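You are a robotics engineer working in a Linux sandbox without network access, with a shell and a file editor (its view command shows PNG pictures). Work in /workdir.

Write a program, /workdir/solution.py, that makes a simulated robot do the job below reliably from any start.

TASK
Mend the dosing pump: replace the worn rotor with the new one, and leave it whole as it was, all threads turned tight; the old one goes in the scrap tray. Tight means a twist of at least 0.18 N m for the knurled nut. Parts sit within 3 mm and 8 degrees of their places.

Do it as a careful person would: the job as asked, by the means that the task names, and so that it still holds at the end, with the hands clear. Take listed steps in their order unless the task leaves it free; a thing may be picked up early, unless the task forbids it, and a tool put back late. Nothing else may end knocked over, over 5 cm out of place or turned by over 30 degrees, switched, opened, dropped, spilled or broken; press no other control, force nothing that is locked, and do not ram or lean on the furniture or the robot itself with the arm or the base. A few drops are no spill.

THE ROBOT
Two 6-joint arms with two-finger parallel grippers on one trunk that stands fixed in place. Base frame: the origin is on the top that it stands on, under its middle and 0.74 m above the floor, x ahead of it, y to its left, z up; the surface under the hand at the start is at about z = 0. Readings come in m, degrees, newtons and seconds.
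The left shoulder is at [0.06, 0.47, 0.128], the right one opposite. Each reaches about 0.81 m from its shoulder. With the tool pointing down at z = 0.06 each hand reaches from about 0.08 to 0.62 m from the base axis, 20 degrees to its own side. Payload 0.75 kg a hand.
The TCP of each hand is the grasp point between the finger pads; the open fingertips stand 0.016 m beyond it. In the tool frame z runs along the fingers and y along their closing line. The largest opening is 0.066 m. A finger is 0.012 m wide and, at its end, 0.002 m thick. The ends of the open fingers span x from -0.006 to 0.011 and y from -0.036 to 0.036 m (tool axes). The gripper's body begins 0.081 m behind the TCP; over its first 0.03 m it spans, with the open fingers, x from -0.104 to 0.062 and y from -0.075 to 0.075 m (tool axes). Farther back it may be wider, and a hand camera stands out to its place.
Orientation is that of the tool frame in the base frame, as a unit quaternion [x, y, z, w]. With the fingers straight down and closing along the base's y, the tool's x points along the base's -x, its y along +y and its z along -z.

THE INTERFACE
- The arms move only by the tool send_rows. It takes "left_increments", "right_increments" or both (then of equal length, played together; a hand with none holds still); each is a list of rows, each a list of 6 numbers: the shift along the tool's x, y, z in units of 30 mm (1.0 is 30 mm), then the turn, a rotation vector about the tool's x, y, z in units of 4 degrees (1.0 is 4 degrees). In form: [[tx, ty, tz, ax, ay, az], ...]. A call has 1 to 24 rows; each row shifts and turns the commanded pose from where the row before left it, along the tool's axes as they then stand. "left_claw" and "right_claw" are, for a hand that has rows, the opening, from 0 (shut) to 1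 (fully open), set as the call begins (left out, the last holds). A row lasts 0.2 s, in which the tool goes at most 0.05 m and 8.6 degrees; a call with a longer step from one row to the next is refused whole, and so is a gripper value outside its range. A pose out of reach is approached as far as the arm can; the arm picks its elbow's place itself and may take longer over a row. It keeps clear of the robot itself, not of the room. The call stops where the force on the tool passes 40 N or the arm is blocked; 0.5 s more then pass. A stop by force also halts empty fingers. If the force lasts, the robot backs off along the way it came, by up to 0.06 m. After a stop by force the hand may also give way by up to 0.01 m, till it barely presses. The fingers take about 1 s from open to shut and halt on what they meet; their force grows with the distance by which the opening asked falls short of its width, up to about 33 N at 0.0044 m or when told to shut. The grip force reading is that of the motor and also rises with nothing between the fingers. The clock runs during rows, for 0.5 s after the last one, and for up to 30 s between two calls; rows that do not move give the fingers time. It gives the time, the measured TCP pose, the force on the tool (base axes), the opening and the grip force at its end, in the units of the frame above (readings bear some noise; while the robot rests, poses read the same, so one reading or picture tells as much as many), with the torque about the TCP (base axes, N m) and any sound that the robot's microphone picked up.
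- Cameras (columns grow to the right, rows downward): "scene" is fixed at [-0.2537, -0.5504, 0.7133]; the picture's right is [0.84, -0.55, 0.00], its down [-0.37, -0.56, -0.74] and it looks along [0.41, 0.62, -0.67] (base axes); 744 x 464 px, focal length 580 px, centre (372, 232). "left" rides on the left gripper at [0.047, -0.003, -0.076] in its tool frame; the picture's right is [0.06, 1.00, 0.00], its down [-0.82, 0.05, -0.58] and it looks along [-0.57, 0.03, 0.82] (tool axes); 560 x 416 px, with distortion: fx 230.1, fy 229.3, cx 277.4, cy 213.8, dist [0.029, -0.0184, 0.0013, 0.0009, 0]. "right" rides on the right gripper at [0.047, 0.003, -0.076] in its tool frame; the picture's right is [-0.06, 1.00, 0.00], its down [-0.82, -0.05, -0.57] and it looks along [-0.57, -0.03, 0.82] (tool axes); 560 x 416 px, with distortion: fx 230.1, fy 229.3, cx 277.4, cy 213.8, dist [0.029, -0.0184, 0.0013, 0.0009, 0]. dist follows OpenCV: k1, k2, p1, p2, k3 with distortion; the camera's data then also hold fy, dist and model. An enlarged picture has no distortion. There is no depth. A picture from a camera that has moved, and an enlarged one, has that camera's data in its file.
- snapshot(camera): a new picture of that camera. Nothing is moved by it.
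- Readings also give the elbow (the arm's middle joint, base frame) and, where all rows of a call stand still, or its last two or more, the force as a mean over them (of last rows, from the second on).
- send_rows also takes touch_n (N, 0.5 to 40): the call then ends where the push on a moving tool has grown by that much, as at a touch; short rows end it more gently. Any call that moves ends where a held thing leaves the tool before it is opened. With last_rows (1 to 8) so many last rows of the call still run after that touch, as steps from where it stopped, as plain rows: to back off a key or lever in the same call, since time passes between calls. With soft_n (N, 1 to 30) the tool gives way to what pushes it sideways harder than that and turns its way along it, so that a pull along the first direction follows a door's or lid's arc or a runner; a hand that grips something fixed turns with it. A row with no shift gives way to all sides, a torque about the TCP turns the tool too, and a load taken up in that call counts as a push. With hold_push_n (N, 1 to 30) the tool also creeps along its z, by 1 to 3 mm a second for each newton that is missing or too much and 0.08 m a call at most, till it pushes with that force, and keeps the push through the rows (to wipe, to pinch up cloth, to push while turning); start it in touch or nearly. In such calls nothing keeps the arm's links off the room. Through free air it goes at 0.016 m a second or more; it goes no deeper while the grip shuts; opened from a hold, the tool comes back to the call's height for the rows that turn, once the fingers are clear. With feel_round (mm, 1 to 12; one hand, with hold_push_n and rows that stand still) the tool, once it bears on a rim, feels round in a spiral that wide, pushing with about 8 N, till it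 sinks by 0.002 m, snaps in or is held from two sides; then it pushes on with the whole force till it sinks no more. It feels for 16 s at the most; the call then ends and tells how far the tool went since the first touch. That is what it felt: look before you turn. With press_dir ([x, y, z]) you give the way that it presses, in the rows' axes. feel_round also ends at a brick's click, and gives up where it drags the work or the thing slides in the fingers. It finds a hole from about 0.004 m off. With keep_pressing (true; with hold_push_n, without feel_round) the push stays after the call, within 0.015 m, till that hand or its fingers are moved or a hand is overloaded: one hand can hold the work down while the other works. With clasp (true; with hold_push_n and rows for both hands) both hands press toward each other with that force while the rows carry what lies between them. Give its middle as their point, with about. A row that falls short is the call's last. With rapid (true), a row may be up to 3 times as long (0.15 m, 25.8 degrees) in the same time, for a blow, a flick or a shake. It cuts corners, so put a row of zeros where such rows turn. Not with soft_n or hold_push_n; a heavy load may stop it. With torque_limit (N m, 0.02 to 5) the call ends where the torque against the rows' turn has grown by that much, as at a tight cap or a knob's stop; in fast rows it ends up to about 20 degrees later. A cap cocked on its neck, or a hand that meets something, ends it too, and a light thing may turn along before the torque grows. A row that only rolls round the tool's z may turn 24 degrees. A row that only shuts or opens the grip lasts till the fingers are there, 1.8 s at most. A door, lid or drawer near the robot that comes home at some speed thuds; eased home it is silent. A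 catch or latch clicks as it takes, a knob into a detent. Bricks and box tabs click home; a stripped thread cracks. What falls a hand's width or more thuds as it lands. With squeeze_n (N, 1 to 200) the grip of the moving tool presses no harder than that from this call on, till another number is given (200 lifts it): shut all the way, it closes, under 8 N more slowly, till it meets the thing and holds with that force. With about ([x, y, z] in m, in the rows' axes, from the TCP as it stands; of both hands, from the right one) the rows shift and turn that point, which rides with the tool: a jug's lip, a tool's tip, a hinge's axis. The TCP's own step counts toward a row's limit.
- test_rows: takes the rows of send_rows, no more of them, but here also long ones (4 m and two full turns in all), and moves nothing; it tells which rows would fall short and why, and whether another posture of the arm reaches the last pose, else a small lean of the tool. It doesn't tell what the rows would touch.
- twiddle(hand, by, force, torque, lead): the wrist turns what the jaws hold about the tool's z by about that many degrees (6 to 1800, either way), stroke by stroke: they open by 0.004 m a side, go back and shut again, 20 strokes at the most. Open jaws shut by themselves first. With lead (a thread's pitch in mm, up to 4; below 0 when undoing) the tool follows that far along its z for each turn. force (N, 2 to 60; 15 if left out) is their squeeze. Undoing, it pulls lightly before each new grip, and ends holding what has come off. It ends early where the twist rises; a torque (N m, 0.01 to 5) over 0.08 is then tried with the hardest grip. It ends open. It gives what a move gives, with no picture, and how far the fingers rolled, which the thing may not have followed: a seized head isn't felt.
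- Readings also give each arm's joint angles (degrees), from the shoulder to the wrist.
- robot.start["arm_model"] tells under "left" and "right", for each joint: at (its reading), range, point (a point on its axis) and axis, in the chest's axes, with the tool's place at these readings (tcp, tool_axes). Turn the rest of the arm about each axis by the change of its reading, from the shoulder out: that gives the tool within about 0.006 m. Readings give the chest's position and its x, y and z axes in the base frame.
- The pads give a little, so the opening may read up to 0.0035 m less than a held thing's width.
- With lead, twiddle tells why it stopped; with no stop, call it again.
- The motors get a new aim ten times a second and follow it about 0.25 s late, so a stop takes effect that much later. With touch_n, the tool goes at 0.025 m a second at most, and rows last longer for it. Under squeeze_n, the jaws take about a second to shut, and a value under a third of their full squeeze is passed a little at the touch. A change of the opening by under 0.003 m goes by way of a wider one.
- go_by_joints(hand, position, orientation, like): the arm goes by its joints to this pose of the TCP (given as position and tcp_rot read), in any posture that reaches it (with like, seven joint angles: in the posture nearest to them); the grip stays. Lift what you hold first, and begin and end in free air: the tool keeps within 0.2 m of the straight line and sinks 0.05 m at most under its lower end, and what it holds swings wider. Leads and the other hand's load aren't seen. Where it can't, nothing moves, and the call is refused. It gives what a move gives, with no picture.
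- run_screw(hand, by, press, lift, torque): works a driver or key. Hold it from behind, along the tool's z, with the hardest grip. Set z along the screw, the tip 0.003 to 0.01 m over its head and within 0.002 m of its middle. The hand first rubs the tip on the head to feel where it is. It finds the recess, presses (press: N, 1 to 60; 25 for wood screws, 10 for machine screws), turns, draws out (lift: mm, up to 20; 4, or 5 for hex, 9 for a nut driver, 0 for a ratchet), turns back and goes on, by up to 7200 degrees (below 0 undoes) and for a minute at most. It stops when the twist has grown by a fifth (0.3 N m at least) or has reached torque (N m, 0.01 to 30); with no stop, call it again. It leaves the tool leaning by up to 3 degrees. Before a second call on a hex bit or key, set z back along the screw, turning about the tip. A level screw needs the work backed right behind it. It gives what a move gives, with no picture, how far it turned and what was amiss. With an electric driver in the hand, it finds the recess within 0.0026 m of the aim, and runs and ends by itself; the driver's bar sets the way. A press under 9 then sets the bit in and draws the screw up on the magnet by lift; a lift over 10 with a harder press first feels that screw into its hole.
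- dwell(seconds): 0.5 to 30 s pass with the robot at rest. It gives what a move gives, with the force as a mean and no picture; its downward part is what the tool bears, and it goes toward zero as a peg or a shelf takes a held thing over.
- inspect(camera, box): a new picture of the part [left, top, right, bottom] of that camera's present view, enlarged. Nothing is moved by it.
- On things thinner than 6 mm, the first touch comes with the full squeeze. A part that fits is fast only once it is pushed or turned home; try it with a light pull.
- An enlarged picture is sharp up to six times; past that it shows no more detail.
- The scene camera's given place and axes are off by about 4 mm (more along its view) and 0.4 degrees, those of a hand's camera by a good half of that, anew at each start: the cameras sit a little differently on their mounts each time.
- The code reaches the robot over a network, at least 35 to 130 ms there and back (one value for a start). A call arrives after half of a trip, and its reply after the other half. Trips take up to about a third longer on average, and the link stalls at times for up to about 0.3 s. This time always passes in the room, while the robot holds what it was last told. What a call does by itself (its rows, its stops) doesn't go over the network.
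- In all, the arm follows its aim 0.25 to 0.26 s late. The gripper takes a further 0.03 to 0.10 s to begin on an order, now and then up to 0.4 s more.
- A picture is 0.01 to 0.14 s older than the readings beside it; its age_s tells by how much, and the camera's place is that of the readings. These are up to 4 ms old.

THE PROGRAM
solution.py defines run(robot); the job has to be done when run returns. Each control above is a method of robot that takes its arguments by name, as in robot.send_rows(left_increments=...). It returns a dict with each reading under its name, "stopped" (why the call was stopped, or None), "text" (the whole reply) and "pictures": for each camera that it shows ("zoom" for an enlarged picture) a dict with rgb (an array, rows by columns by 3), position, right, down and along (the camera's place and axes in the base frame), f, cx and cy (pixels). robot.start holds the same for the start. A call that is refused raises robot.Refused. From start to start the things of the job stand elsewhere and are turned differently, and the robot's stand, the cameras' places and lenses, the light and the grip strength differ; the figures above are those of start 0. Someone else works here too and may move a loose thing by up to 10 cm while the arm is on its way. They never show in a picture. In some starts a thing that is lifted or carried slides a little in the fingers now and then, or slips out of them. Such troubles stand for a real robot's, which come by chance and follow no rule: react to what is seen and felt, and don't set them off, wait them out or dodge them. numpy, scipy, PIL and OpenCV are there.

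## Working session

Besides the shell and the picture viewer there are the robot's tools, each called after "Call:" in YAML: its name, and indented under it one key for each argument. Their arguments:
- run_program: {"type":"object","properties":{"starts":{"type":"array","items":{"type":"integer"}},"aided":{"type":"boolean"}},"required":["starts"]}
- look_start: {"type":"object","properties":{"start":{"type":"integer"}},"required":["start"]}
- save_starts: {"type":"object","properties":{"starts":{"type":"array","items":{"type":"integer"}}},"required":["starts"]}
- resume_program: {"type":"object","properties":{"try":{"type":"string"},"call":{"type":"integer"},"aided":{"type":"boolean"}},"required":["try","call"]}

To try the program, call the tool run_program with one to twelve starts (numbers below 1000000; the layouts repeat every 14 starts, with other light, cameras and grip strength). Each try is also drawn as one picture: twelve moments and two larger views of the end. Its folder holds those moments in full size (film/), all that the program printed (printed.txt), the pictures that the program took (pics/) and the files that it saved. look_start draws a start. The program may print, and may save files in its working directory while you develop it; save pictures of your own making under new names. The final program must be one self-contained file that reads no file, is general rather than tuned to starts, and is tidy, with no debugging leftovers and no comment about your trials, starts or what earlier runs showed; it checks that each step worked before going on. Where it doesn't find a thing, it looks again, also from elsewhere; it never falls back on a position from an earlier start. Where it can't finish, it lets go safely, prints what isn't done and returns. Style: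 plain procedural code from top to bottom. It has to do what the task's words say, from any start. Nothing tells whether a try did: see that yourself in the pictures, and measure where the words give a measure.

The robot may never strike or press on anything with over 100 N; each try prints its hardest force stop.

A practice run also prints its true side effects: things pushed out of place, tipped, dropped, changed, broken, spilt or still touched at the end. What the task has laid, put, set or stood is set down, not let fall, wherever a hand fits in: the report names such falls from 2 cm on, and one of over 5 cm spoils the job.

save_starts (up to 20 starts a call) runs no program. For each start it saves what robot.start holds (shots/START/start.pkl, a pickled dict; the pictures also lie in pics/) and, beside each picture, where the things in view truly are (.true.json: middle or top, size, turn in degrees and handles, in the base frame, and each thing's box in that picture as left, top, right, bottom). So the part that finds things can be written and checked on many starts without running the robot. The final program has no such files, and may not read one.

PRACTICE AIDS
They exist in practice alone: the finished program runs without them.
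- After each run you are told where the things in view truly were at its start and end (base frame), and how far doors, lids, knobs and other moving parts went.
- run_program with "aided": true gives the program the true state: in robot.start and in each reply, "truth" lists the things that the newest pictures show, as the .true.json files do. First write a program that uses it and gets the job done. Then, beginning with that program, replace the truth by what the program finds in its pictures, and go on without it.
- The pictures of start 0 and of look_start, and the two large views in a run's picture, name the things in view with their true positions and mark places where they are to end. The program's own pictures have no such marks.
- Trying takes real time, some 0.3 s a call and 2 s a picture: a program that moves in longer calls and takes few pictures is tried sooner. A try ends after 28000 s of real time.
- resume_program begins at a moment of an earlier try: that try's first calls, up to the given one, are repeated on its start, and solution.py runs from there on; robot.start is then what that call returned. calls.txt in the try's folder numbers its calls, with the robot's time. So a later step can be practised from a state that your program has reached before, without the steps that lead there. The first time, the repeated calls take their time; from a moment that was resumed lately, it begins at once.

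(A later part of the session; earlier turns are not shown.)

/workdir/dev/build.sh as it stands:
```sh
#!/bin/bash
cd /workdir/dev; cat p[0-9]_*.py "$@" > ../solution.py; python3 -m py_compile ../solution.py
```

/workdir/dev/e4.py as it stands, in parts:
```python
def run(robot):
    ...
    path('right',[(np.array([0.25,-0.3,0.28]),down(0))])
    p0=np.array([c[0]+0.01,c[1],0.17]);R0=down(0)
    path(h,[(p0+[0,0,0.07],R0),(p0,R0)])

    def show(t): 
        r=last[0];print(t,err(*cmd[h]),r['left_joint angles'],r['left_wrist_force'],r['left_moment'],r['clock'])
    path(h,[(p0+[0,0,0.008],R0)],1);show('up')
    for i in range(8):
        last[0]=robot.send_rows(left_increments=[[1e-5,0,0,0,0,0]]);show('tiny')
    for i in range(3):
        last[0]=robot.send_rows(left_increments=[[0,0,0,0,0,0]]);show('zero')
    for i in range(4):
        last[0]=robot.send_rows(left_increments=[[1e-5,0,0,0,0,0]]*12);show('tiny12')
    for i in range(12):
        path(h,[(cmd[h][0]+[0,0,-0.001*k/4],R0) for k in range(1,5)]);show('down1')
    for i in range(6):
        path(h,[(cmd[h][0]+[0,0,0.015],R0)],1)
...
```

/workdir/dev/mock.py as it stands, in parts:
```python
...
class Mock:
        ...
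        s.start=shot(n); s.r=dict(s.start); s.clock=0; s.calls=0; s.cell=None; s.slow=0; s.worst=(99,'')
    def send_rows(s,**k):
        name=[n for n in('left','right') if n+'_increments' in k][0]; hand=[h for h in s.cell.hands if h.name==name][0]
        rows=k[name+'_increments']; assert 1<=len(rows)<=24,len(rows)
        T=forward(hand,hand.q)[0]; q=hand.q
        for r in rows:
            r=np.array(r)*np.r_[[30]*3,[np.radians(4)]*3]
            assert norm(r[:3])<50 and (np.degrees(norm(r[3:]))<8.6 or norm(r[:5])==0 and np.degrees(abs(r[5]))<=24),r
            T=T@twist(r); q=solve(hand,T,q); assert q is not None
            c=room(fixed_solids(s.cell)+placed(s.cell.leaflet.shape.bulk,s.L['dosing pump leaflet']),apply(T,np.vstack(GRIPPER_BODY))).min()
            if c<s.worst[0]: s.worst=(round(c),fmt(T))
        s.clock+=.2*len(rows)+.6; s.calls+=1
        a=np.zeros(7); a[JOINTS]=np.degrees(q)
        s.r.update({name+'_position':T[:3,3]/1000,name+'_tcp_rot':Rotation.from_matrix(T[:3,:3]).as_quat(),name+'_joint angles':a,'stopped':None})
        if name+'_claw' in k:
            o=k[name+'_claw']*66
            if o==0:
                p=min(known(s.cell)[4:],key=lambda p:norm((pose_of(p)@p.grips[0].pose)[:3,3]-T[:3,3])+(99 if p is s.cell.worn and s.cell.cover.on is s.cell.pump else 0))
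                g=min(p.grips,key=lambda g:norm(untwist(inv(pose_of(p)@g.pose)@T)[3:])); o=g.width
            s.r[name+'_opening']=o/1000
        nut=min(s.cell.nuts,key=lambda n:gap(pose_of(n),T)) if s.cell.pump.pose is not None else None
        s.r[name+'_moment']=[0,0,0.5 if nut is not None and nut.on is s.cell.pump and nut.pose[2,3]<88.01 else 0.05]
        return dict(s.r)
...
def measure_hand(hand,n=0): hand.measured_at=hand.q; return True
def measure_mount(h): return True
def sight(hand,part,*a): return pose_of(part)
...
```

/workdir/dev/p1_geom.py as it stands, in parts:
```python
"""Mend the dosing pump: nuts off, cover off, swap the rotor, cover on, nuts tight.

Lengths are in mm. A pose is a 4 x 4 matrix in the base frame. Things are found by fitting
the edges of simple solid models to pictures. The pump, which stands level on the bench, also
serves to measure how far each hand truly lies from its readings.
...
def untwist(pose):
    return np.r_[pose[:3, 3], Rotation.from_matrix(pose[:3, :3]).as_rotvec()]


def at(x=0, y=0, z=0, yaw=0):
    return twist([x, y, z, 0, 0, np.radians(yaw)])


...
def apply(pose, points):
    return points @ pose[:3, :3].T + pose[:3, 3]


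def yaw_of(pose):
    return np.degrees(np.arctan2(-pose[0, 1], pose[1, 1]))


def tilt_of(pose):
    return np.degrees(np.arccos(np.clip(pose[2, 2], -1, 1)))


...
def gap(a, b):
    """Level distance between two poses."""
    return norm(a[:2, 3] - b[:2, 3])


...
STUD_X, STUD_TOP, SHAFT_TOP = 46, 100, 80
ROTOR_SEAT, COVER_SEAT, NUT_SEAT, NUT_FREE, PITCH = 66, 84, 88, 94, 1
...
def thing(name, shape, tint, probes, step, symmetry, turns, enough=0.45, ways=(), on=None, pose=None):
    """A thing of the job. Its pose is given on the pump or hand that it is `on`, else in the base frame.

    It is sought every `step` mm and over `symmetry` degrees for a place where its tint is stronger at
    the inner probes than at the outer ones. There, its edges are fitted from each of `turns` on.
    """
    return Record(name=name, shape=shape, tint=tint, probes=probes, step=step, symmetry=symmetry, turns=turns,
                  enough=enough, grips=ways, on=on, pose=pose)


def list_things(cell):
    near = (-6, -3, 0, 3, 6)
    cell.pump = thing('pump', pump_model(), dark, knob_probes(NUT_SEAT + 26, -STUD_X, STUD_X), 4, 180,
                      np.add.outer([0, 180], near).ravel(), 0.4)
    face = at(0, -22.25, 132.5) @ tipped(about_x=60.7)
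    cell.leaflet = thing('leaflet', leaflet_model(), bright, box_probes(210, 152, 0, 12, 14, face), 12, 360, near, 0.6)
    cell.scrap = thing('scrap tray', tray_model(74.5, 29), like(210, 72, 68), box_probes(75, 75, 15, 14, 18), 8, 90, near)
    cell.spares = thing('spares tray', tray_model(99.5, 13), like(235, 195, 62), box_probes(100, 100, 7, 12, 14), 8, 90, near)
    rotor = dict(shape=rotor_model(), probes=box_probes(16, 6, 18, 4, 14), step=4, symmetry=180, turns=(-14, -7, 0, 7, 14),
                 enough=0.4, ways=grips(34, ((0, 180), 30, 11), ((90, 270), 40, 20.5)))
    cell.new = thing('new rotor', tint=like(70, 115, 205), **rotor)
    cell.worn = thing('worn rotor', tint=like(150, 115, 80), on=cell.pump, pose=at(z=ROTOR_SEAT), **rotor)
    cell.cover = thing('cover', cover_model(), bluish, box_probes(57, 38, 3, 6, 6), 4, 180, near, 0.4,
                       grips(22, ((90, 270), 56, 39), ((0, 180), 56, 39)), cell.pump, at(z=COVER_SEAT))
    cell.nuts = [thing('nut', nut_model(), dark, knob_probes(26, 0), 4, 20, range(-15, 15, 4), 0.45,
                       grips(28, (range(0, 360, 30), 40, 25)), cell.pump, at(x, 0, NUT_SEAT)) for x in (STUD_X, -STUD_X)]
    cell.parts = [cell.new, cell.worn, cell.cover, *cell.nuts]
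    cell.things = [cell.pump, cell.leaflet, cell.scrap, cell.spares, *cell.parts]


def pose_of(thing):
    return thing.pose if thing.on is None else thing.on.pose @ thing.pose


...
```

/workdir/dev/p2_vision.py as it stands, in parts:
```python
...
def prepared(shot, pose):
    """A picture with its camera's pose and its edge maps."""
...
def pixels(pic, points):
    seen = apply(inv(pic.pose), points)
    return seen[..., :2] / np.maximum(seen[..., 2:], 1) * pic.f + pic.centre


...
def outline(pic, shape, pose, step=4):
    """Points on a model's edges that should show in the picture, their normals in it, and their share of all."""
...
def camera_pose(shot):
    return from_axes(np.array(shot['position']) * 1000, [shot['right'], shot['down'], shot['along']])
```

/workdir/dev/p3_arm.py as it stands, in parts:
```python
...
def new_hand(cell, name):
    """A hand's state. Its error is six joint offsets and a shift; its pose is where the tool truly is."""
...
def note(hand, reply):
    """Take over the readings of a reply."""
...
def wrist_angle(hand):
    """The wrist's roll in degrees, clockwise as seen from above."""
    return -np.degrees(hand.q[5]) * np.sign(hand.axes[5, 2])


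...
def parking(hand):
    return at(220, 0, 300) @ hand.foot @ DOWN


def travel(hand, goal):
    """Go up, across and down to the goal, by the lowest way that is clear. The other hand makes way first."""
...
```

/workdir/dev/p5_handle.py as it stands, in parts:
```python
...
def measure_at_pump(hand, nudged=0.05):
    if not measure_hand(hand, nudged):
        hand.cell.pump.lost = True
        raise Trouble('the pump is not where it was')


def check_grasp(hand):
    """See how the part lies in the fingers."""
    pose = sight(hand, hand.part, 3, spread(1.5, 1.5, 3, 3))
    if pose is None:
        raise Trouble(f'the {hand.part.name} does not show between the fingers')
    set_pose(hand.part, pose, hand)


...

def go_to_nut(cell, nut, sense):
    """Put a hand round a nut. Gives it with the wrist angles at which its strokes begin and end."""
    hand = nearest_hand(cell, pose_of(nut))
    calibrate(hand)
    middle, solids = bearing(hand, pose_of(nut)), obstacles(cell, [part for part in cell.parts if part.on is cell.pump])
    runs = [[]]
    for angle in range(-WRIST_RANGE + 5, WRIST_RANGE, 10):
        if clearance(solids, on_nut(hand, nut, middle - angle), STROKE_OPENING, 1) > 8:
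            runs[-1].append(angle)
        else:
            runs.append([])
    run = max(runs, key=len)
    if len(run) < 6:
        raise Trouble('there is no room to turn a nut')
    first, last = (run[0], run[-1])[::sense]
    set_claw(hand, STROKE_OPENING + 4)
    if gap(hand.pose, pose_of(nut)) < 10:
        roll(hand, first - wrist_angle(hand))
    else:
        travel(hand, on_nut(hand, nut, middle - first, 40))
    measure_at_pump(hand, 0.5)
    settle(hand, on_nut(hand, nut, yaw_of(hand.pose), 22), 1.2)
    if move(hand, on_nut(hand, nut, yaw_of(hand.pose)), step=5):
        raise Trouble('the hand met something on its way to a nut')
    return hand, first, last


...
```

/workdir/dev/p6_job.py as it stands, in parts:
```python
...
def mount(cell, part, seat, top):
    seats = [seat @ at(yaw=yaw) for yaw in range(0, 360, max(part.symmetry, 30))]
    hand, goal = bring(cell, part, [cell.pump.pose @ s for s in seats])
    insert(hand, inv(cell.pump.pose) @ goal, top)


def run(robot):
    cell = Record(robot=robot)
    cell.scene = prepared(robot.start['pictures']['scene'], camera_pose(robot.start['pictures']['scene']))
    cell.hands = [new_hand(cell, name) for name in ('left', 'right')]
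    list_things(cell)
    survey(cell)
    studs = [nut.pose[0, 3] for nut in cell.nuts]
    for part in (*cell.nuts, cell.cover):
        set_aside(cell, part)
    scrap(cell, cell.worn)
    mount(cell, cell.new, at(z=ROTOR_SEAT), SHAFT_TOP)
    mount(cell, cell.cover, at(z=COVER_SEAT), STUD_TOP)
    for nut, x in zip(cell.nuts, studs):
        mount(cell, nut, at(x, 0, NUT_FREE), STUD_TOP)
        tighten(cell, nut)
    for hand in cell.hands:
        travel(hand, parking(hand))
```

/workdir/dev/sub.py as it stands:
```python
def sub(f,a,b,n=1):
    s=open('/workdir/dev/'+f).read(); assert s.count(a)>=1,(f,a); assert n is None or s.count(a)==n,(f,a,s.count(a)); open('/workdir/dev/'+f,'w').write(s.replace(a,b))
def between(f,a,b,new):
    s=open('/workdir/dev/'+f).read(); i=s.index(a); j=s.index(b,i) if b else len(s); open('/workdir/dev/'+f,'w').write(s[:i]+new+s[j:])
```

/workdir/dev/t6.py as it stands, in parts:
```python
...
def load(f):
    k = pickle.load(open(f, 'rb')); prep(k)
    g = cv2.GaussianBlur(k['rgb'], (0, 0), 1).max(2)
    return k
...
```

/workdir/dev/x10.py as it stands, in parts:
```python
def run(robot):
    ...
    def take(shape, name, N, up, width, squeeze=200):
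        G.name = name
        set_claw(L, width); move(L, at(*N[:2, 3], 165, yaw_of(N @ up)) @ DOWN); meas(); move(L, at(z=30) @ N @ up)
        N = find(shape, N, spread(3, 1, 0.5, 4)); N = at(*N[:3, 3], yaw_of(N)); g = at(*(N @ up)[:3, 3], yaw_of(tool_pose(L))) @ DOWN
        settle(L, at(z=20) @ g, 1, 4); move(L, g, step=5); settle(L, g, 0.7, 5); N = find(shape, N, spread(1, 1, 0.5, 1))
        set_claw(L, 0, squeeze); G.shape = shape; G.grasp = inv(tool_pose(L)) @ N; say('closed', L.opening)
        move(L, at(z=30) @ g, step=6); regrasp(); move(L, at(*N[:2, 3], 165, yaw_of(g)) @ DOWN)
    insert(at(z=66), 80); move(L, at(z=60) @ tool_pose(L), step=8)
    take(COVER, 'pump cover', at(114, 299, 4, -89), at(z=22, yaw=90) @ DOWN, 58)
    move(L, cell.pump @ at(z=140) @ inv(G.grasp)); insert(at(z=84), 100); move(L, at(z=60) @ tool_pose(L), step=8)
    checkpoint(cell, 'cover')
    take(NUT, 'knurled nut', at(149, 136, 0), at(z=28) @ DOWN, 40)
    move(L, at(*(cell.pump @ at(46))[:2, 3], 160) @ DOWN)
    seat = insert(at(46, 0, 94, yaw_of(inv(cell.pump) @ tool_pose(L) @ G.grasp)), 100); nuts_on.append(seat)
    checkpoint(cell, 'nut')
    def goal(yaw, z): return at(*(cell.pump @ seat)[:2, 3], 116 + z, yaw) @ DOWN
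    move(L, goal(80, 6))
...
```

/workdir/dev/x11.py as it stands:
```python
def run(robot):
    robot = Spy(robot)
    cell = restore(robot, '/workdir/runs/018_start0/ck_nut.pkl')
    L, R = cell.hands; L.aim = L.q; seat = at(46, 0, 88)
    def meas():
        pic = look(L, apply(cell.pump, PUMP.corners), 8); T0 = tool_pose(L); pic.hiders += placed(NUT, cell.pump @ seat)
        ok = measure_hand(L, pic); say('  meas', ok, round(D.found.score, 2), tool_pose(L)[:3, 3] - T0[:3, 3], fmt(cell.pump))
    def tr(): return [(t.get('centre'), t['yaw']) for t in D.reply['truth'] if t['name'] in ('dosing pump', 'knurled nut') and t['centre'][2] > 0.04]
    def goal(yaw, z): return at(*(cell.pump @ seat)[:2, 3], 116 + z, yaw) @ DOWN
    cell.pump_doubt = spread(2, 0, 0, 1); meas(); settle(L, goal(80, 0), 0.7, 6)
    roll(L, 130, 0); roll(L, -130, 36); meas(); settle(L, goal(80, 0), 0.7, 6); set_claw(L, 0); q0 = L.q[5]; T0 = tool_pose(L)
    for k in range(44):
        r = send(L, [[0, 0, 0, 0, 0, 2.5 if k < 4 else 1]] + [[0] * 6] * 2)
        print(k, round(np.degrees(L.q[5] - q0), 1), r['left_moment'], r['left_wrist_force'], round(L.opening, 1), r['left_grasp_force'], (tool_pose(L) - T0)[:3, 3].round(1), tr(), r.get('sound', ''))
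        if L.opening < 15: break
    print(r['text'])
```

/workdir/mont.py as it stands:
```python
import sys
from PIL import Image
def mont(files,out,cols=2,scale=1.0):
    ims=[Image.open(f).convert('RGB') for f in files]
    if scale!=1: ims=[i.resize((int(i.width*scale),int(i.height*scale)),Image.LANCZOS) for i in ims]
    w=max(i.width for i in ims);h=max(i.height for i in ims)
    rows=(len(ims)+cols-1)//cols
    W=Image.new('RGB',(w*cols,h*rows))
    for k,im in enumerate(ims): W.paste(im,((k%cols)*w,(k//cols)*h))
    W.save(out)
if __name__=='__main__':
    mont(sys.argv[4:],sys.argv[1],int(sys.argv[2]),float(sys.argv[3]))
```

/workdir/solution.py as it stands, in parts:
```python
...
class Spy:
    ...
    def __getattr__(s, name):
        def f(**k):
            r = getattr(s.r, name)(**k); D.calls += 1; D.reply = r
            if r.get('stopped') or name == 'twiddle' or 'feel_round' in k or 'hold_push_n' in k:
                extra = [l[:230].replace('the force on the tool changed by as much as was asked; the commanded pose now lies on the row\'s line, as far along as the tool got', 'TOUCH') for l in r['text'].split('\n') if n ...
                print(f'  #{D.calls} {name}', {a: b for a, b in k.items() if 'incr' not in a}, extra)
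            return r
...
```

```bash
cd /workdir/dev; cat > dbg.py <<'E'


# ---------------------------------------------------------------- DEV ONLY
import pickle, time, os, sys, traceback
np.set_printoptions(precision=1, suppress=True, linewidth=200)
D = Record(calls=0, n=0, reply=None, t0=time.time(), depth=0, log=open('log.txt', 'w'), last={}, step=0, resume=None, first=0, stop=99, cell=None, pics=0, piccall=0)
TRUE = {'pump': 'dosing pump', 'leaflet': 'dosing pump leaflet', 'cover': 'pump cover', 'nut': 'knurled nut'}
def log(*a): print(f'#{D.calls} {D.reply.get("clock", 0):.0f}s', ' ' * D.depth, *a, file=D.log, flush=True)
def say(*a): log(*a); print(f'#{D.calls} {D.reply.get("clock", 0):.0f}s', *a, flush=True)
def fmt(T): return 'None' if T is None else f'[{T[0,3]:.1f} {T[1,3]:.1f} {T[2,3]:.1f} y{yaw_of(T):.1f} t{min(tilt_of(T),180-tilt_of(T)):.1f}]'
def note_truth(r):
    for name in {t['name'] for t in r.get('truth') or []}:
        now = [t for t in r['truth'] if t['name'] == name and 'centre' in t]
        for t in now:
            old = D.last.setdefault(name, [])
            k = min(range(len(old)), key=lambda k: norm(np.subtract(old[k]['centre'], t['centre'])), default=None)
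            d = 9 if k is None else norm(np.subtract(old[k]['centre'], t['centre']))
            if len(old) < len(now) and d > 0.01: old.append(t); continue
            if name in ('dosing pump', 'dosing pump leaflet', 'scrap tray', 'spares tray') and (d > 0.0025 or abs(t['yaw'] - old[k]['yaw']) > 2):
                say('TRUTH MOVED', name, old[k]['centre'], old[k]['yaw'], '->', t['centre'], t['yaw'])
            old[k] = t
def off(thing, pose=None):
    pose = pose_of(thing) if pose is None else pose
    now = [t for t in D.reply.get('truth') or [] if t['name'] == TRUE.get(thing.name, thing.name) and 'centre' in t]
    if not now or pose is None: return ''
    c = apply(pose, np.array([0, 0, thing.shape.corners[:, 2].max() / 2]))
    t = min(now, key=lambda t: norm(np.array(t['centre']) * 1000 - c)); s = thing.symmetry if thing.name != 'pump' else 360
    return f'off{c - np.array(t["centre"]) * 1000} {(yaw_of(pose) - t["yaw"] + s / 2) % s - s / 2:.0f}' + (f' TRUE TILT {t["tilt"]}' if t['tilt'] > 2 else '')
class Spy:
    def __init__(s, robot): s.r = robot; s.start = robot.start; s.Refused = robot.Refused; D.reply = robot.start; note_truth(robot.start)
    def __getattr__(s, name):
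        def f(**k):
            try: r = getattr(s.r, name)(**k)
            except s.Refused as e: say('REFUSED', name, str(e)[:300]); raise
            D.calls += 1; D.reply = r
            if r.get('pictures'): note_truth(r); D.pics += 1; D.piccall = D.calls
            extra = [l[:200] for l in r['text'].split('\n') if l and not l.startswith(('left_', 'right_', 'chest', 'clock', 'left joints', 'right joints', 'stops so far'))]
            if name == 'send_rows':
                h = 'left' if 'left_increments' in k else 'right'
                log('.', h[0], len(k[h + '_increments']), {a: round(b, 2) for a, b in k.items() if 'incr' not in a} or '', 'pos', np.array(r[h + '_position']) * 1000, 'q', np.array(r[h + '_joint angles']), 'F', np.array(r[h + '_wrist_force']),
                    f"Mz {r[h + '_moment'][2]:.2f} o {r[h + '_opening'] * 1000:.1f}", [e for e in extra if not e.startswith('All ')] or '')
                if (r.get('stopped') and 'touch_n' not in k) or any('sound' in e.lower() or 'heard' in e.lower() for e in extra): say('STOP', h, [e[:110] for e in extra])
            return r
        return f
def overlay(pic, shape, pose, tag):
    im = (255 * (pic.rgb / 255) ** 0.8).astype(np.uint8).copy()
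    for u in pixels(pic, outline(pic, shape, pose, 5)[0]).round().astype(int): im[u[1], u[0]] = (255, 0, 0); im[u[1], u[0] + 1] = (255, 0, 0)
    cv2.putText(im, f'{D.calls} {tag}', (4, 14), 0, 0.5, (0, 255, 0), 1)
    D.n += 1; os.makedirs('o', exist_ok=True); cv2.imwrite(f'o/{D.calls:04d}_{D.n:03d}.jpg', im[..., ::-1], [1, 88])
_search = search
def search(pic, shape, guesses, reach, doubt, keep=3):
    f = _search(pic, shape, guesses, reach, doubt, keep); D.found = f
    thing = min((t for t in D.cell.things if t.shape is shape), key=lambda t: gap(pose_of(t), f.pose) if (t.on or t).pose is not None else 50, default=None)
    name = thing.name if thing else 'fingers'
    overlay(pic, shape, f.pose, f'{name} {f.score:.2f}')
    pickle.dump(dict(call=D.piccall, name=name, pose=pic.pose, f=pic.f, centre=pic.centre, hiders=pic.hiders, guesses=guesses, reach=reach, doubt=doubt, keep=keep, found=vars(f), truth=D.reply.get('truth')), open(f'o/{D.calls:04d}_{D.n:03d}.pkl', 'wb'))
    d = untwist(inv(guesses[0]) @ f.pose)
    log(f'see {name} {f.score:.2f}/{f.share:.2f}', fmt(f.pose), 'moved', d[:3], np.degrees(d[3:]), off(thing, f.pose) if thing else '')
    return f
def brief(x):
    if isinstance(x, Record): return getattr(x, 'name', 'cell' if hasattr(x, 'robot') else fmt(getattr(x, 'pose', None)))
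    if isinstance(x, np.ndarray): return fmt(x) if x.shape == (4, 4) else str(x) if x.size < 7 else '..'
    if isinstance(x, float): return f'{x:.2f}'
    if isinstance(x, (list, tuple)): return '(' + ' '.join(brief(y) for y in x[:4]) + ')'
    return '' if callable(x) else str(x)
def traced(name, after=None, before=True):
    f = globals().get(name)
    if f is None: return
    def g(*a, **k):
        if before: log('>', name, *[brief(x) for x in a if not hasattr(x, 'robot')])
        D.depth += 1
        try: r = f(*a, **k)
        finally: D.depth -= 1
        if after: log('<', name, after(r, *a))
        return r
    globals()[name] = g
for n in 'calibrate take put_down insert check_seated unscrew tighten travel take_stock refind upright'.split(): traced(n)
traced('find', lambda r, cell, t, *a: f'{r} {fmt(t.pose)}')
traced('measure_hand', lambda r, h, *a: f'{r} err {np.degrees(h.error[:6])} {h.error[6:]} pump {fmt(h.cell.pump.pose)} {off(h.cell.pump)}', False)
traced('measure_mount', lambda r, h: f'{r} {h.mount[:3, 3]}', False)
traced('check_grasp', lambda r, h: f'grasp {untwist(h.part.pose @ h.grip.pose) * [1, 1, 1, 57.3, 57.3, 57.3]}', False)
traced('settle', lambda r, h, g, *a: f'miss {untwist(inv(g) @ h.pose) * [1, 1, 1, 57.3, 57.3, 57.3]}', False)
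traced('move', lambda r, h, g, *a: f'{fmt(h.pose)} for {fmt(g)}' + (f' part {fmt(pose_of(h.part))}' if h.part else ''), False)
traced('stroke', lambda r, h, n, *a: f'{r * 360:.0f} deg z {n.pose[2, 3]:.2f} twist {h.twist:.2f} wrist {wrist_angle(h):.0f}', False)
traced('plan', lambda r, *a: brief(r) if r else None, False)
traced('go_to_nut', lambda r, *a: brief(r))
def save_state(cell):
    ref = lambda x: None if x is None else [k for k, t in enumerate(cell.things + cell.hands) if t is x][0]
    plain = lambda r: {k: v for k, v in vars(r).items() if isinstance(v, (np.ndarray, bool, int, float, type(None)))}
    pickle.dump(([(plain(t), ref(t.on)) for t in cell.things], [(plain(h), ref(h.part), h.grip) for h in cell.hands], D.calls, D.step), open(f'ck{D.step}.pkl', 'wb'))
def load_state(cell, path):
    things, hands, D.calls, D.first = pickle.load(open(path, 'rb')); every = cell.things + cell.hands
    for t, (v, on) in zip(cell.things, things): vars(t).update(v); t.on = None if on is None else every[on]
    for h, (v, part, grip) in zip(cell.hands, hands): vars(h).update(v); h.part = None if part is None else every[part]; h.grip = grip; note(h, cell.robot.start)
_persist = persist
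class Enough(BaseException): pass
def persist(cell, step, *details):
    D.cell = cell
    if D.step == 0 and D.resume: load_state(cell, D.resume)
    if D.step >= D.stop: raise Enough
    if D.step >= D.first:
        save_state(cell); say(f'STEP {D.step}', step.__name__, brief(details[0]) if details else '', f'real {time.time() - D.t0:.0f}')
        def watched(*a):
            try: return step(*a)
            except Trouble as e:
                say('TROUBLE', e, '@', ' '.join(f.name for f in traceback.extract_tb(e.__traceback__)[1:] if f.name != 'g'))
                if 'truth' in cell.robot.start:
                    r = cell.robot.snapshot(camera='scene'); log('TRUTH', [(t['name'], t['centre'], t['yaw'], t['tilt']) for t in r['truth'] if 'centre' in t])
                raise
        _persist(cell, watched, *details)
    D.step += 1
_run = run
def run(robot):
    try: _run(Spy(robot))
    except Enough: pass
    say(f'END pics {D.pics} real {time.time() - D.t0:.0f}')
E
python3 - <<'E'
from sub import *
between('p6_job.py','def run(robot)',None,'''def persist(cell, step, *details):
    step(cell, *details)


def park(cell):
    for hand in cell.hands:
        travel(hand, parking(hand))


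def run(robot):
    cell = Record(robot=robot)
    cell.scene = prepared(robot.start['pictures']['scene'], camera_pose(robot.start['pictures']['scene']))
    cell.hands = [new_hand(cell, name) for name in ('left', 'right')]
    list_things(cell)
    studs = [at(nut.pose[0, 3], 0, NUT_FREE) for nut in cell.nuts]
    try:
        persist(cell, survey)
        for part in (*cell.nuts, cell.cover):
            persist(cell, set_aside, part)
        persist(cell, scrap, cell.worn)
        persist(cell, mount, cell.new, at(z=ROTOR_SEAT), SHAFT_TOP)
        persist(cell, mount, cell.cover, at(z=COVER_SEAT), STUD_TOP)
        for nut, stud in zip(cell.nuts, studs):
            persist(cell, mount, nut, stud, STUD_TOP)
            persist(cell, tighten, nut)
        persist(cell, park)
    except Trouble as trouble:
        print('Not done:', trouble)
''')
sub('p1_geom.py','on=on, pose=pose)','on=on, pose=pose, lost=False)')
E
./build.sh dbg.py
```

```text
(no output)
```

Call:
run_program:
  starts: [0]
  aided: true

```text
start 0: the program ran to its end; ended at 1061 s after 612 calls; force stops 0; side effects: none; picture: runs/023_start0/film.png
truly, at the start (base frame, m): dosing pump middle [0.133, 0.001, 0.05], turned -91.0 degrees; new rotor middle [0.183, 0.191, 0.02], turned -15.0 degrees; pump cover middle [0.133, 0.001, 0.094], turned -91.0 degrees; knurled nut middle [0.134, 0.047, 0.104], turned -91.0 degrees; knurled nut middle [0.133, -0.045, 0.104], turned -91.0 degrees; worn rotor middle [0.133, 0.001, 0.082], turned -91.0 degrees; scrap tray top [0.11, -0.239, 0.004], turned -113.0 degrees; dosing pump leaflet middle [0.373, -0.095, 0.133], turned -93.0 degrees; scrap tray middle [0.11, -0.239, 0.015], turned -113.0 degrees; spares tray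 middle [0.123, 0.287, 0.007], turned -98.0 degrees
truly, at the end (base frame, m): dosing pump middle [0.133, -0.001, 0.05], turned -91.0 degrees; new rotor middle [0.133, -0.001, 0.082], turned 88.0 degrees; pump cover middle [0.132, -0.001, 0.094], turned -91.0 degrees; knurled nut middle [0.134, 0.045, 0.104], turned -133.0 degrees; knurled nut middle [0.132, -0.047, 0.104], turned -138.0 degrees; worn rotor middle [0.114, -0.235, 0.02], turned 67.0 degrees; scrap tray top [0.11, -0.239, 0.004], turned -113.0 degrees; spares tray middle [0.123, 0.287, 0.007], turned -98.0 degrees; scrap tray middle [0.11, -0.239, 0.015], turned -113.0 degrees; dosing pump leaflet middle [0.373, -0.095, 0.133], turned -93.0 degrees
#0 0s STEP 0 survey  real 0
#124 0s STEP 1 set_aside nut real 313
#212 0s STEP 2 set_aside nut real 496
#281 0s STEP 3 set_aside cover real 625
#309 0s STEP 4 scrap worn rotor real 668
#338 0s STEP 5 mount new rotor real 714
#390 0s STEP 6 mount cover real 772
#430 0s STEP 7 mount nut real 827
#465 0s STEP 8 g nut real 879
#520 0s STEP 9 mount nut real 985
#557 0s STEP 10 g nut real 1042
#609 0s STEP 11 park  real 1161
#612 1061s END pics 213 real 1170
```

```bash
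cd /workdir/runs/023_start0; grep -v ' \. [lr] \|< move' log.txt | head -120 | cut -c1-190
```

```text
#0 0s  STEP 0 survey  real 0
#2 8s  > find leaflet
#4 0s   see leaflet 0.17/0.96 [85.4 -14.8 0.0 y147.6 t0.1] moved [-10.8  -5.1   0. ] [0.1 0.  5.9] off[-287.5   80.4   -0.5] -119
#5 0s   see leaflet 0.21/0.70 [52.1 -189.9 -0.3 y156.3 t0.2] moved [22.5 26.7 -0.3] [-0.2  0.  11.5] off[-321.2  -95.3   -0.8] -111
#6 0s   see leaflet 0.21/0.91 [-23.7 76.9 0.2 y-101.8 t0.1] moved [ 25.8 -18.7   0.2] [ 0.  -0.1  4.2] off[-396.7  172.2   -0.3] -9
#7 0s   see leaflet 0.10/0.90 [176.5 82.8 -0.0 y124.4 t0.2] moved [ 1.5  6.  -0. ] [-0.  -0.2  5.3] off[-196.3  177.5   -0.6] -143
#7 0s   > travel left [110.0 87.5 290.0 y-0.0 t0.0]
#12 0s   see leaflet 0.41/0.49 [409.0 -93.7 -1.2 y97.5 t1.4] moved [ 9.6 37.9 -1.2] [ 0.5 -1.3 -2.4] off[37.7 -1.5 -1.8] -169
#13 0s   see leaflet 0.24/0.94 [320.3 23.1 -3.3 y3.1 t1.4] moved [-28.3 -28.3  -3.3] [-0.1  1.4  9.1] off[-49.6 118.2  -3.8] 96
#14 0s   see leaflet 0.08/0.71 [265.8 126.4 -1.9 y35.5 t0.8] moved [-27.5  30.9  -1.9] [ 0.8 -0.1 12.6] off[-106.6  219.7   -2.4] 128
#15 0s   see leaflet 0.22/0.69 [217.6 49.7 0.2 y-3.6 t0.8] moved [-46.2  25.8   0.2] [ 0.1  0.8 12.5] off[-153.6  144.    -0.3] 89
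#17 0s   see leaflet 0.17/0.96 [85.5 -14.9 0.0 y147.6 t0.1] moved [-10.9  -5.    0. ] [0.1 0.  5.9] off[-287.5   80.3   -0.5] -119
#18 0s   see leaflet 0.19/0.71 [56.7 -178.5 -0.6 y159.7 t0.5] moved [ 7.  44.  -0.6] [-0.4 -0.1 11.7] off[-316.5  -84.5   -1.1] -107
#19 0s   see leaflet 0.11/0.84 [198.7 75.5 0.5 y118.5 t0.1] moved [-15.8  -9.9   0.5] [ 0.1  0.  -0.6] off[-174.2  170.7   -0. ] -148
#20 0s   see leaflet 0.20/0.90 [-24.0 75.7 -0.0 y-101.9 t0.3] moved [ 27.  -18.7  -0. ] [ 0.2 -0.1  4.1] off[-397.5  171.1   -0.5] -9
#20 0s   > travel right [110.0 -87.5 290.0 y-0.0 t0.0]
#20 0s    > travel left [280.0 470.1 300.0 y-0.0 t0.0]
#27 0s   see leaflet 0.17/0.49 [313.0 -41.4 -0.6 y50.6 t0.3] moved [ 23.2 -25.4  -0.6] [-0.1  0.3 11.7] off[-59.7  54.3  -1.1] 144
#28 0s   see leaflet 0.24/0.86 [271.3 -141.8 -0.6 y-24.0 t0.9] moved [ 41.  -15.2  -0.6] [-0.2 -0.9  5. ] off[-103.4  -45.5   -1.2] 69
#29 0s   see leaflet 0.22/0.91 [305.3 -110.2 1.4 y-12.6 t1.1] moved [-28.1  14.    1.4] [0.8 0.7 6.7] off[-66.5 -17.4   0.9] 80
#30 0s   see leaflet 0.35/0.85 [485.0 -89.1 10.8 y177.5 t2.4] moved [-38.7  12.6  10.8] [-1.6  1.8  3.8] off[107.5   2.6  10.2] -89
#32 0s   see leaflet 0.21/0.91 [-23.7 77.2 -0.0 y-101.9 t0.1] moved [ 25.5 -18.8  -0. ] [ 0.1 -0.   4.1] off[-396.9  172.3   -0.5] -9
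#33 0s   see leaflet 0.21/0.82 [85.9 -44.1 -0.4 y166.1 t0.1] moved [ 23.1 -20.3  -0.4] [-0.1  0.  11.6] off[-287.2   50.7   -0.9] -101
#34 0s   see leaflet 0.17/0.67 [-35.8 -105.4 0.0 y-154.0 t0.1] moved [-38.4  -0.6   0. ] [-0.   0.1  3.3] off[-408.9  -10.5   -0.5] -61
#35 0s   see leaflet 0.19/0.94 [71.1 105.0 -0.4 y68.9 t0.1] moved [33.5  5.5 -0.4] [-0.   0.1  4.3] off[-301.9  200.2   -0.9] 162
#35 0s   > travel left [110.0 245.0 290.0 y-0.0 t0.0]
#35 0s    > travel right [280.0 -469.9 300.0 y-0.0 t0.0]
#41 0s   see leaflet 0.16/0.97 [283.7 237.5 -7.9 y156.9 t2.6] moved [ 17.7 -12.3  -7.9] [-1.6 -2.1 12.1] off[-87.  326.8  -8.5] -110
#42 0s   see leaflet 0.35/0.59 [177.4 148.1 -2.5 y-86.1 t3.4] moved [-2.1 19.3 -2.5] [1.3 3.1 0.7] off[-198.2  235.7   -3.2] 7
#43 0s   see leaflet 0.23/0.92 [325.9 277.4 4.5 y141.7 t1.6] moved [-27.5 -21.5   4.5] [-1.2 -0.9  0.1] off[-47.2 368.8   3.9] -125
#44 0s   see leaflet 0.31/0.73 [278.9 19.8 -5.6 y-4.2 t4.3] moved [ 26.6 -51.4  -5.6] [-3.7 -2.1 -1.4] off[-98.4 123.7  -6.4] 89
#46 0s   see leaflet 0.18/0.96 [85.4 -14.6 0.0 y147.6 t0.1] moved [-10.6  -5.2   0. ] [ 0.1 -0.   6. ] off[-287.5   80.5   -0.5] -119
#47 0s   see leaflet 0.19/0.71 [56.8 -179.5 -0.9 y159.7 t0.3] moved [ 6.3 44.8 -0.9] [-0.2 -0.1 11.7] off[-316.1  -85.1   -1.4] -107
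#48 0s   see leaflet 0.21/0.91 [-23.6 77.2 0.3 y-101.8 t0.1] moved [ 25.5 -18.7   0.3] [ 0.  -0.1  4.2] off[-396.6  172.3   -0.2] -9
#49 0s   see leaflet 0.21/1.00 [217.6 -137.0 0.1 y-170.9 t0.1] moved [ 36.1 -12.1   0.1] [ 0.1 -0.1  2.5] off[-155.3  -41.7   -0.4] -78
#49 0s   > travel right [110.0 -245.0 290.0 y-0.0 t0.0]
#49 0s    > travel left [280.0 470.1 300.0 y-0.0 t0.0]
#55 0s   see leaflet 0.13/0.87 [330.2 -256.6 1.7 y-171.3 t0.3] moved [-31.9  45.4   1.7] [-0.2  0.2 -1.1] off[ -43.2 -162.1    1.2] -78
#56 0s   see leaflet 0.26/0.79 [234.8 -150.1 -6.4 y-171.2 t0.3] moved [30.5 31.1 -6.4] [-0.2 -0.3 11.9] off[-137.6  -55.5   -6.9] -78
#57 0s   see leaflet 0.11/0.91 [293.3 -318.7 -3.9 y29.0 t1.2] moved [  8.8 -38.2  -3.9] [ 1.2 -0.3 -0.4] off[ -79.1 -226.4   -4.4] 122
#58 0s   see leaflet 0.19/0.52 [239.3 -173.5 2.8 y42.7 t0.2] moved [18.4 10.9  2.8] [-0.  -0.2  7. ] off[-134.1  -78.7    2.3] 136
#60 0s   see leaflet 0.21/0.90 [-23.8 76.9 -0.2 y-101.9 t0.2] moved [ 25.9 -18.8  -0.2] [ 0.2 -0.   4.1] off[-397.3  172.    -0.7] -9
#61 0s   see leaflet 0.22/0.84 [60.2 -173.9 0.7 y156.3 t0.4] moved [ 6.4 38.2  0.7] [0.4 0.1 8.3] off[-312.5  -78.1    0.2] -111
#62 0s   see leaflet 0.26/0.76 [101.2 -22.5 0.3 y156.6 t0.0] moved [ 13.4 -35.6   0.3] [-0.   0.   2.2] off[-271.9   72.5   -0.2] -110
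#63 0s   see leaflet 0.15/0.74 [-35.6 -105.2 -0.0 y-154.2 t0.0] moved [-38.7  -0.6  -0. ] [-0.   0.   3.2] off[-408.6  -10.3   -0.5] -61
#63 0s   > travel left [250.0 157.5 290.0 y-45.0 t0.0]
#63 0s    > travel right [280.0 -469.9 300.0 y-0.0 t0.0]
#69 0s   see leaflet 0.23/0.91 [323.0 -9.6 5.8 y-38.6 t0.5] moved [ 6.1 41.2  5.8] [-0.3 -0.4  3.2] off[-50.2  86.7   5.2] 54
#70 0s   see leaflet 0.20/0.51 [330.4 -104.6 -0.4 y64.1 t0.8] moved [-21.3  -5.5  -0.4] [-0.  -0.8 12.3] off[-43.5 -11.1  -0.9] 157
#71 0s   see leaflet 0.25/0.29 [246.2 106.1 -5.8 y-0.8 t1.0] moved [11.9 35.2 -5.8] [-0.1  1.   5.2] off[-124.4  201.2   -6.3] 92
#72 0s   see leaflet 0.31/0.51 [168.9 -26.6 -0.7 y-98.9 t1.3] moved [  3.4 -38.7  -0.7] [ 0.4 -1.2 10.3] off[-204.3   71.3   -1.2] -6
#74 0s   see leaflet 0.16/0.96 [85.3 -14.9 0.3 y147.5 t0.1] moved [-10.8  -4.9   0.3] [0.1 0.  5.9] off[-287.6   80.3   -0.2] -119
#75 0s   see leaflet 0.19/0.81 [62.5 -172.4 -0.6 y153.6 t0.2] moved [ 5.3 35.8 -0.6] [-0.2  0.1  5.5] off[-310.9  -77.6   -1.1] -113
#76 0s   see leaflet 0.22/0.91 [-23.6 77.1 0.4 y-101.8 t0.1] moved [ 25.6 -18.6   0.4] [ 0.  -0.1  4.2] off[-396.6  172.2   -0.1] -9
#77 0s   see leaflet 0.09/0.88 [199.3 100.3 0.5 y131.2 t0.0] moved [  5.6 -22.5   0.5] [ 0.   0.  12.1] off[-173.7  195.4   -0. ] -136
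#77 0s   > travel right [250.0 -157.5 290.0 y45.0 t0.0]
#77 0s    > travel left [280.0 470.1 300.0 y-0.0 t0.0]
#82 0s   see leaflet 0.21/0.81 [432.8 -81.3 -6.3 y44.4 t1.9] moved [-40.7 -13.2  -6.3] [ 0.1  1.9 11.8] off[63.3 16.3 -6.8] 137
#83 0s   see leaflet 0.12/0.24 [105.6 20.6 -0.7 y141.2 t0.4] moved [ -9.1 -19.5  -0.7] [0.3 0.2 2.8] off[-267.1  116.4   -1.2] -126
#84 0s   see leaflet 0.32/0.89 [289.9 26.7 -4.6 y-135.6 t0.7] moved [ 0.8 40.8 -4.6] [-0.6 -0.3  8.9] off[-81.6 121.1  -5.1] -43
#85 0s   see leaflet 0.49/0.33 [153.6 -92.7 -6.9 y128.8 t1.2] moved [-18.4  31.5  -6.9] [ 1.1 -0.3  6.4] off[-216.9    3.3   -7.4] -138
#87 0s   see leaflet 0.16/0.96 [84.8 -15.1 1.0 y147.5 t0.0] moved [-10.5  -4.4   1. ] [-0.   0.   5.9] off[-288.3   79.9    0.5] -119
#88 0s   see leaflet 0.21/0.90 [-23.8 76.8 -0.2 y-101.9 t0.3] moved [ 26.  -18.8  -0.2] [ 0.3 -0.   4.1] off[-397.4  171.9   -0.7] -9
#89 0s   see leaflet 0.20/0.66 [57.5 -179.6 -0.6 y159.7 t0.3] moved [ 5.7 44.5 -0.6] [-0.3 -0.  11.6] off[-315.7  -85.3   -1.1] -107
#90 0s   see leaflet 0.09/0.83 [195.2 108.9 -0.3 y130.9 t0.1] moved [ 15.1 -23.   -0.3] [ 0.   0.1 11.8] off[-178.   204.1   -0.8] -136
#90 0s   > travel right [110.0 0.0 290.0 y-0.0 t0.0]
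#94 0s   see leaflet 0.31/0.94 [325.5 -20.0 4.4 y21.9 t1.4] moved [ 19.2 -14.    4.4] [-1.1  0.9  5.4] off[-46.3  78.1   3.9] 115
#95 0s   see leaflet 0.21/0.56 [254.1 171.7 2.8 y-78.0 t1.1] moved [-11.9  14.4   2.8] [-0.1  1.1 -0.9] off[-118.   264.3    2.3] 15
#96 0s   see leaflet 0.23/0.61 [215.2 -91.0 2.2 y-120.0 t1.1] moved [ 22.3 -17.5   2.2] [ 0.1 -1.1  8.4] off[-156.7    6.2    1.7] -27
#97 0s   see leaflet 0.98/0.58 [365.2 -110.4 -0.2 y-94.5 t1.7] moved [ 1.5  2.  -0.2] [-1.1 -1.4  5.1] off[ -5.  -12.6  -0.7] -2
#97 0s  < find True [365.2 -110.4 0.0 y-94.5 t0.0]
#97 0s  > find pump
#99 0s   see pump 0.37/1.00 [137.7 3.5 2.1 y-92.2 t0.3] moved [14.2 -8.7  2.1] [   0.2   -0.3 -177.8] off[4.5 2.4 2.1] -1
#100 0s   see pump 0.10/1.00 [85.0 -78.0 -0.3 y-144.1 t0.1] moved [ 1.3 13.8 -0.3] [  -0.1   -0.1 -179.7] off[-48.  -78.9  -0.3] -53
#101 0s   see pump 0.10/0.84 [104.6 73.9 0.1 y-20.4 t0.1] moved [ -4.4 -16.8   0.1] [   0.1   -0.  -168.5] off[-28.3  72.9   0.1] 71
#102 0s   see pump 0.13/0.82 [91.9 77.7 -0.2 y2.0 t0.1] moved [  7.4 -12.6  -0.2] [-0.1  0.  -0.3] off[-41.1  76.8  -0.2] 93
#102 0s   > travel left [110.0 87.5 290.0 y-0.0 t0.0]
#102 0s    > travel right [280.0 -469.9 300.0 y-0.0 t0.0]
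#109 0s   see pump 0.60/1.00 [133.7 -0.7 0.3 y-91.4 t1.1] moved [-2.4 -2.1  0.3] [  -0.1   -1.7 -172.9] off[-0.2 -1.6  0.3] -0
#110 0s   see pump 0.09/0.81 [74.4 54.1 2.4 y11.3 t1.3] moved [-12.1  13.6   2.4] [-0.3  1.3  4.8] off[-57.5  53.5   2.4] 102
#111 0s   see pump 0.10/0.94 [94.9 -73.3 5.8 y-140.8 t0.5] moved [2.2 4.3 5.8] [ -0.1   0.8 179.4] off[-38.4 -74.    5.8] -50
#111 0s  < find True [133.7 -0.7 0.0 y-91.4 t0.0]
#111 0s  > find spares tray
#113 0s   see spares tray 0.77/0.63 [128.4 294.4 0.7 y82.1 t0.4] moved [10.4 -8.   0.7] [ 0.  -0.4  7.1] off[5.4 7.3 0.2] 0
#113 0s  < find True [128.4 294.4 0.0 y82.1 t0.0]
#113 0s  > find scrap tray
#115 0s   see scrap tray 0.65/1.00 [113.1 -236.2 -1.2 y66.4 t0.2] moved [-3.1 -5.5 -1.2] [ 0.1 -0.2  8.1] off[ 3.1  2.7 -1.7] -1
#115 0s  < find True [113.1 -236.2 0.0 y66.4 t0.0]
#115 0s  > find new rotor
#117 0s   see new rotor 0.28/0.94 [192.5 189.0 2.1 y2.3 t0.0] moved [ 3.9 -9.3  0.1] [-0.   0.  -1.4] off[ 9.5 -2.  -2.3] 17
#117 0s   > calibrate left
#118 190s    > travel left [123.7 -0.7 215.0 y-0.0 t0.0]
#120 0s     see fingers 1.00/0.82 [123.4 0.3 214.5 y0.1 t1.0] moved [ 2.5 -0.1 -1.8] [-0.  -0.   0.1] 
#120 0s    < measure_mount True [ 44.4  -2.8 -74.1]
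#121 0s     see pump 0.66/0.86 [135.6 0.6 0.4 y-91.3 t1.1] moved [-8.2  7.   1.2] [5.8 5.3 6.1] off[ 1.6 -0.4  0.4] -0
#121 0s    < measure_hand True err [-0.6  0.2 -0.2  1.1  0.1 -0.5] [ 1.1 -1.   0.6] pump [133.7 -0.7 0.0 y-91.4 t0.0] off[ 0.7 -1.7  0. ] -0
#121 0s   > travel left [110.0 87.5 290.0 y-0.0 t0.0]
#124 0s   see new rotor 0.55/0.98 [184.1 186.9 1.6 y164.1 t0.0] moved [ 0.2 -0.9 -0.4] [-0.   0.   1.2] off[ 1.1 -4.1 -2.7] -1
#124 0s  < find True [184.1 186.9 4.0 y164.1 t0.0]
#124 0s  STEP 1 set_aside nut real 313
#124 0s  > unscrew nut
#124 0s   > go_to_nut nut -1
#124 0s    > calibrate right
#125 214s     > travel right [123.7 -0.7 215.0 y-0.0 t0.0]
#125 214s      > travel left [280.0 470.1 300.0 y-0.0 t0.0]
#131 0s      see fingers 0.96/0.85 [120.2 3.3 209.5 y-0.3 t0.7] moved [2.3 0.8 1. ] [-0.  0. -0.] 
#131 0s     < measure_mount True [ 45.3   2.1 -76.2]
#132 0s      see pump 0.73/0.85 [132.1 -7.9 1.8 y-92.1 t1.5] moved [0.8 4.6 1.6] [3.8 4.  5.3] off[-0.  -7.9  1.8] -1
#132 0s     < measure_hand True err [ 0.6 -0.1  0.1 -0.8 -1.3 -0.2] [-0.5 -1.7 -2.1] pump [133.7 -0.7 0.0 y-91.4 t0.0] off[ 0.7 -1.7  0. ] -0
#133 250s    > travel right [132.6 -46.7 156.0 y-59.7 t0.0]
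#135 0s     see pump 0.66/0.53 [135.0 0.3 0.1 y-91.2 t0.2] moved [-1.1  1.3  0.1] [0.  0.2 0.2] off[ 2.  -0.8  0.1] -0
#135 0s    < measure_hand True err [ 0.1  0.1  0.1 -0.8 -1.4 -0.7] [-4.9 -2.  -0.1] pump [134.0 -0.7 0.0 y-91.1 t0.0] off[ 1.  -1.7  0. ] -0
#139 258s    < settle miss [-0.1  1.1 -0.2 -0.3  0.1 -0.2]
#140 259s   < go_to_nut (right 140 -140)
#141 0s    see pump 0.69/0.44 [133.7 -1.0 0.1 y-91.1 t0.0] moved [ 0.3 -0.2  0.1] [0. 0. 0.] off[ 0.7 -2.   0.1] -0
#141 0s   < measure_hand True err [ 0.1  0.2  0.  -0.8 -1.3 -0.7] [-4.9 -2.  -0.5] pump [133.8 -0.9 0.0 y-91.2 t0.0] off[ 0.8 -1.9  0. ] -0
#141 0s   < settle miss [ 0.5  0.4  1.5  0.2 -0.3 -0. ]
#142 265s   < stroke 279 deg z 88.77 twist 0.03 wrist -139
#144 0s    see pump 0.61/0.44 [134.1 -1.4 -0.0 y-91.4 t0.0] moved [ 0.6  0.4 -0. ] [-0.   0.  -0.3] off[ 1.1 -2.5 -0. ] -0
#144 0s   < measure_hand True err [ 0.1  0.2 -0.1 -0.8 -1.2 -0.7] [-5.  -1.9 -1. ] pump [134.0 -1.3 0.0 y-91.4 t0.0] off[ 1.  -2.3  0. ] -0
```

View /workdir/runs/023_start0/film.png

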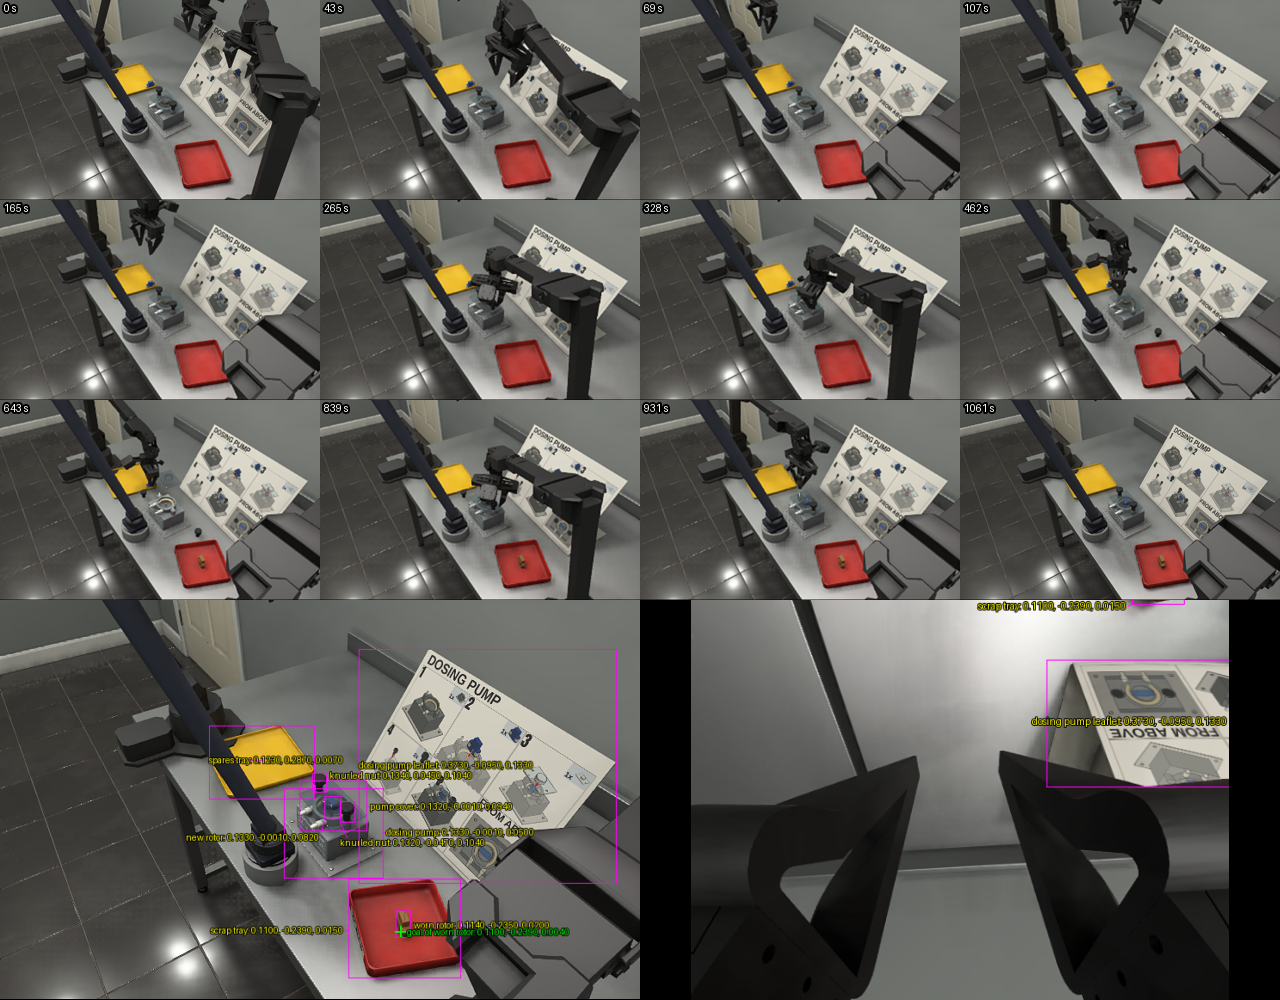

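```bash
cd /workdir/runs/023_start0; ls pics | head -12; python3 ../../mont.py /workdir/m.png 2 .8 pics/003_zoom.png o/0099_*.jpg o/0117_*.jpg o/0012_*.jpg; cat pics/003_zoom.json; cat pics/000_scene.json
```

```text
000_left.json
000_left.png
000_right.json
000_right.png
000_scene.json
000_scene.png
004_zoom.json
004_zoom.png
005_zoom.json
005_zoom.png
006_zoom.json
006_zoom.png
{"position": [-0.2537, -0.5504, 0.7133], "right": [0.8355, -0.5494, 0.0], "down": [-0.3688, -0.5609, -0.7412], "along": [0.4072, 0.6193, -0.6713], "f": 579.6, "cx": 372.0, "cy": 232.0, "age_s": 0.11}Traceback (most recent call last):
  File "/workdir/runs/023_start0/../../mont.py", line 12, in <module>
    mont(sys.argv[4:],sys.argv[1],int(sys.argv[2]),float(sys.argv[3]))
    ~~~~^^^^^^^^^^^^^^^^^^^^^^^^^^^^^^^^^^^^^^^^^^^^^^^^^^^^^^^^^^^^^^
  File "/workdir/runs/023_start0/../../mont.py", line 4, in mont
    ims=[Image.open(f).convert('RGB') for f in files]
         ~~~~~~~~~~^^^
    fp = builtins.open(filename, "rb")
FileNotFoundError: [Errno 2] No such file or directory: 'pics/003_zoom.png'
cat: pics/003_zoom.json: No such file or directory
```

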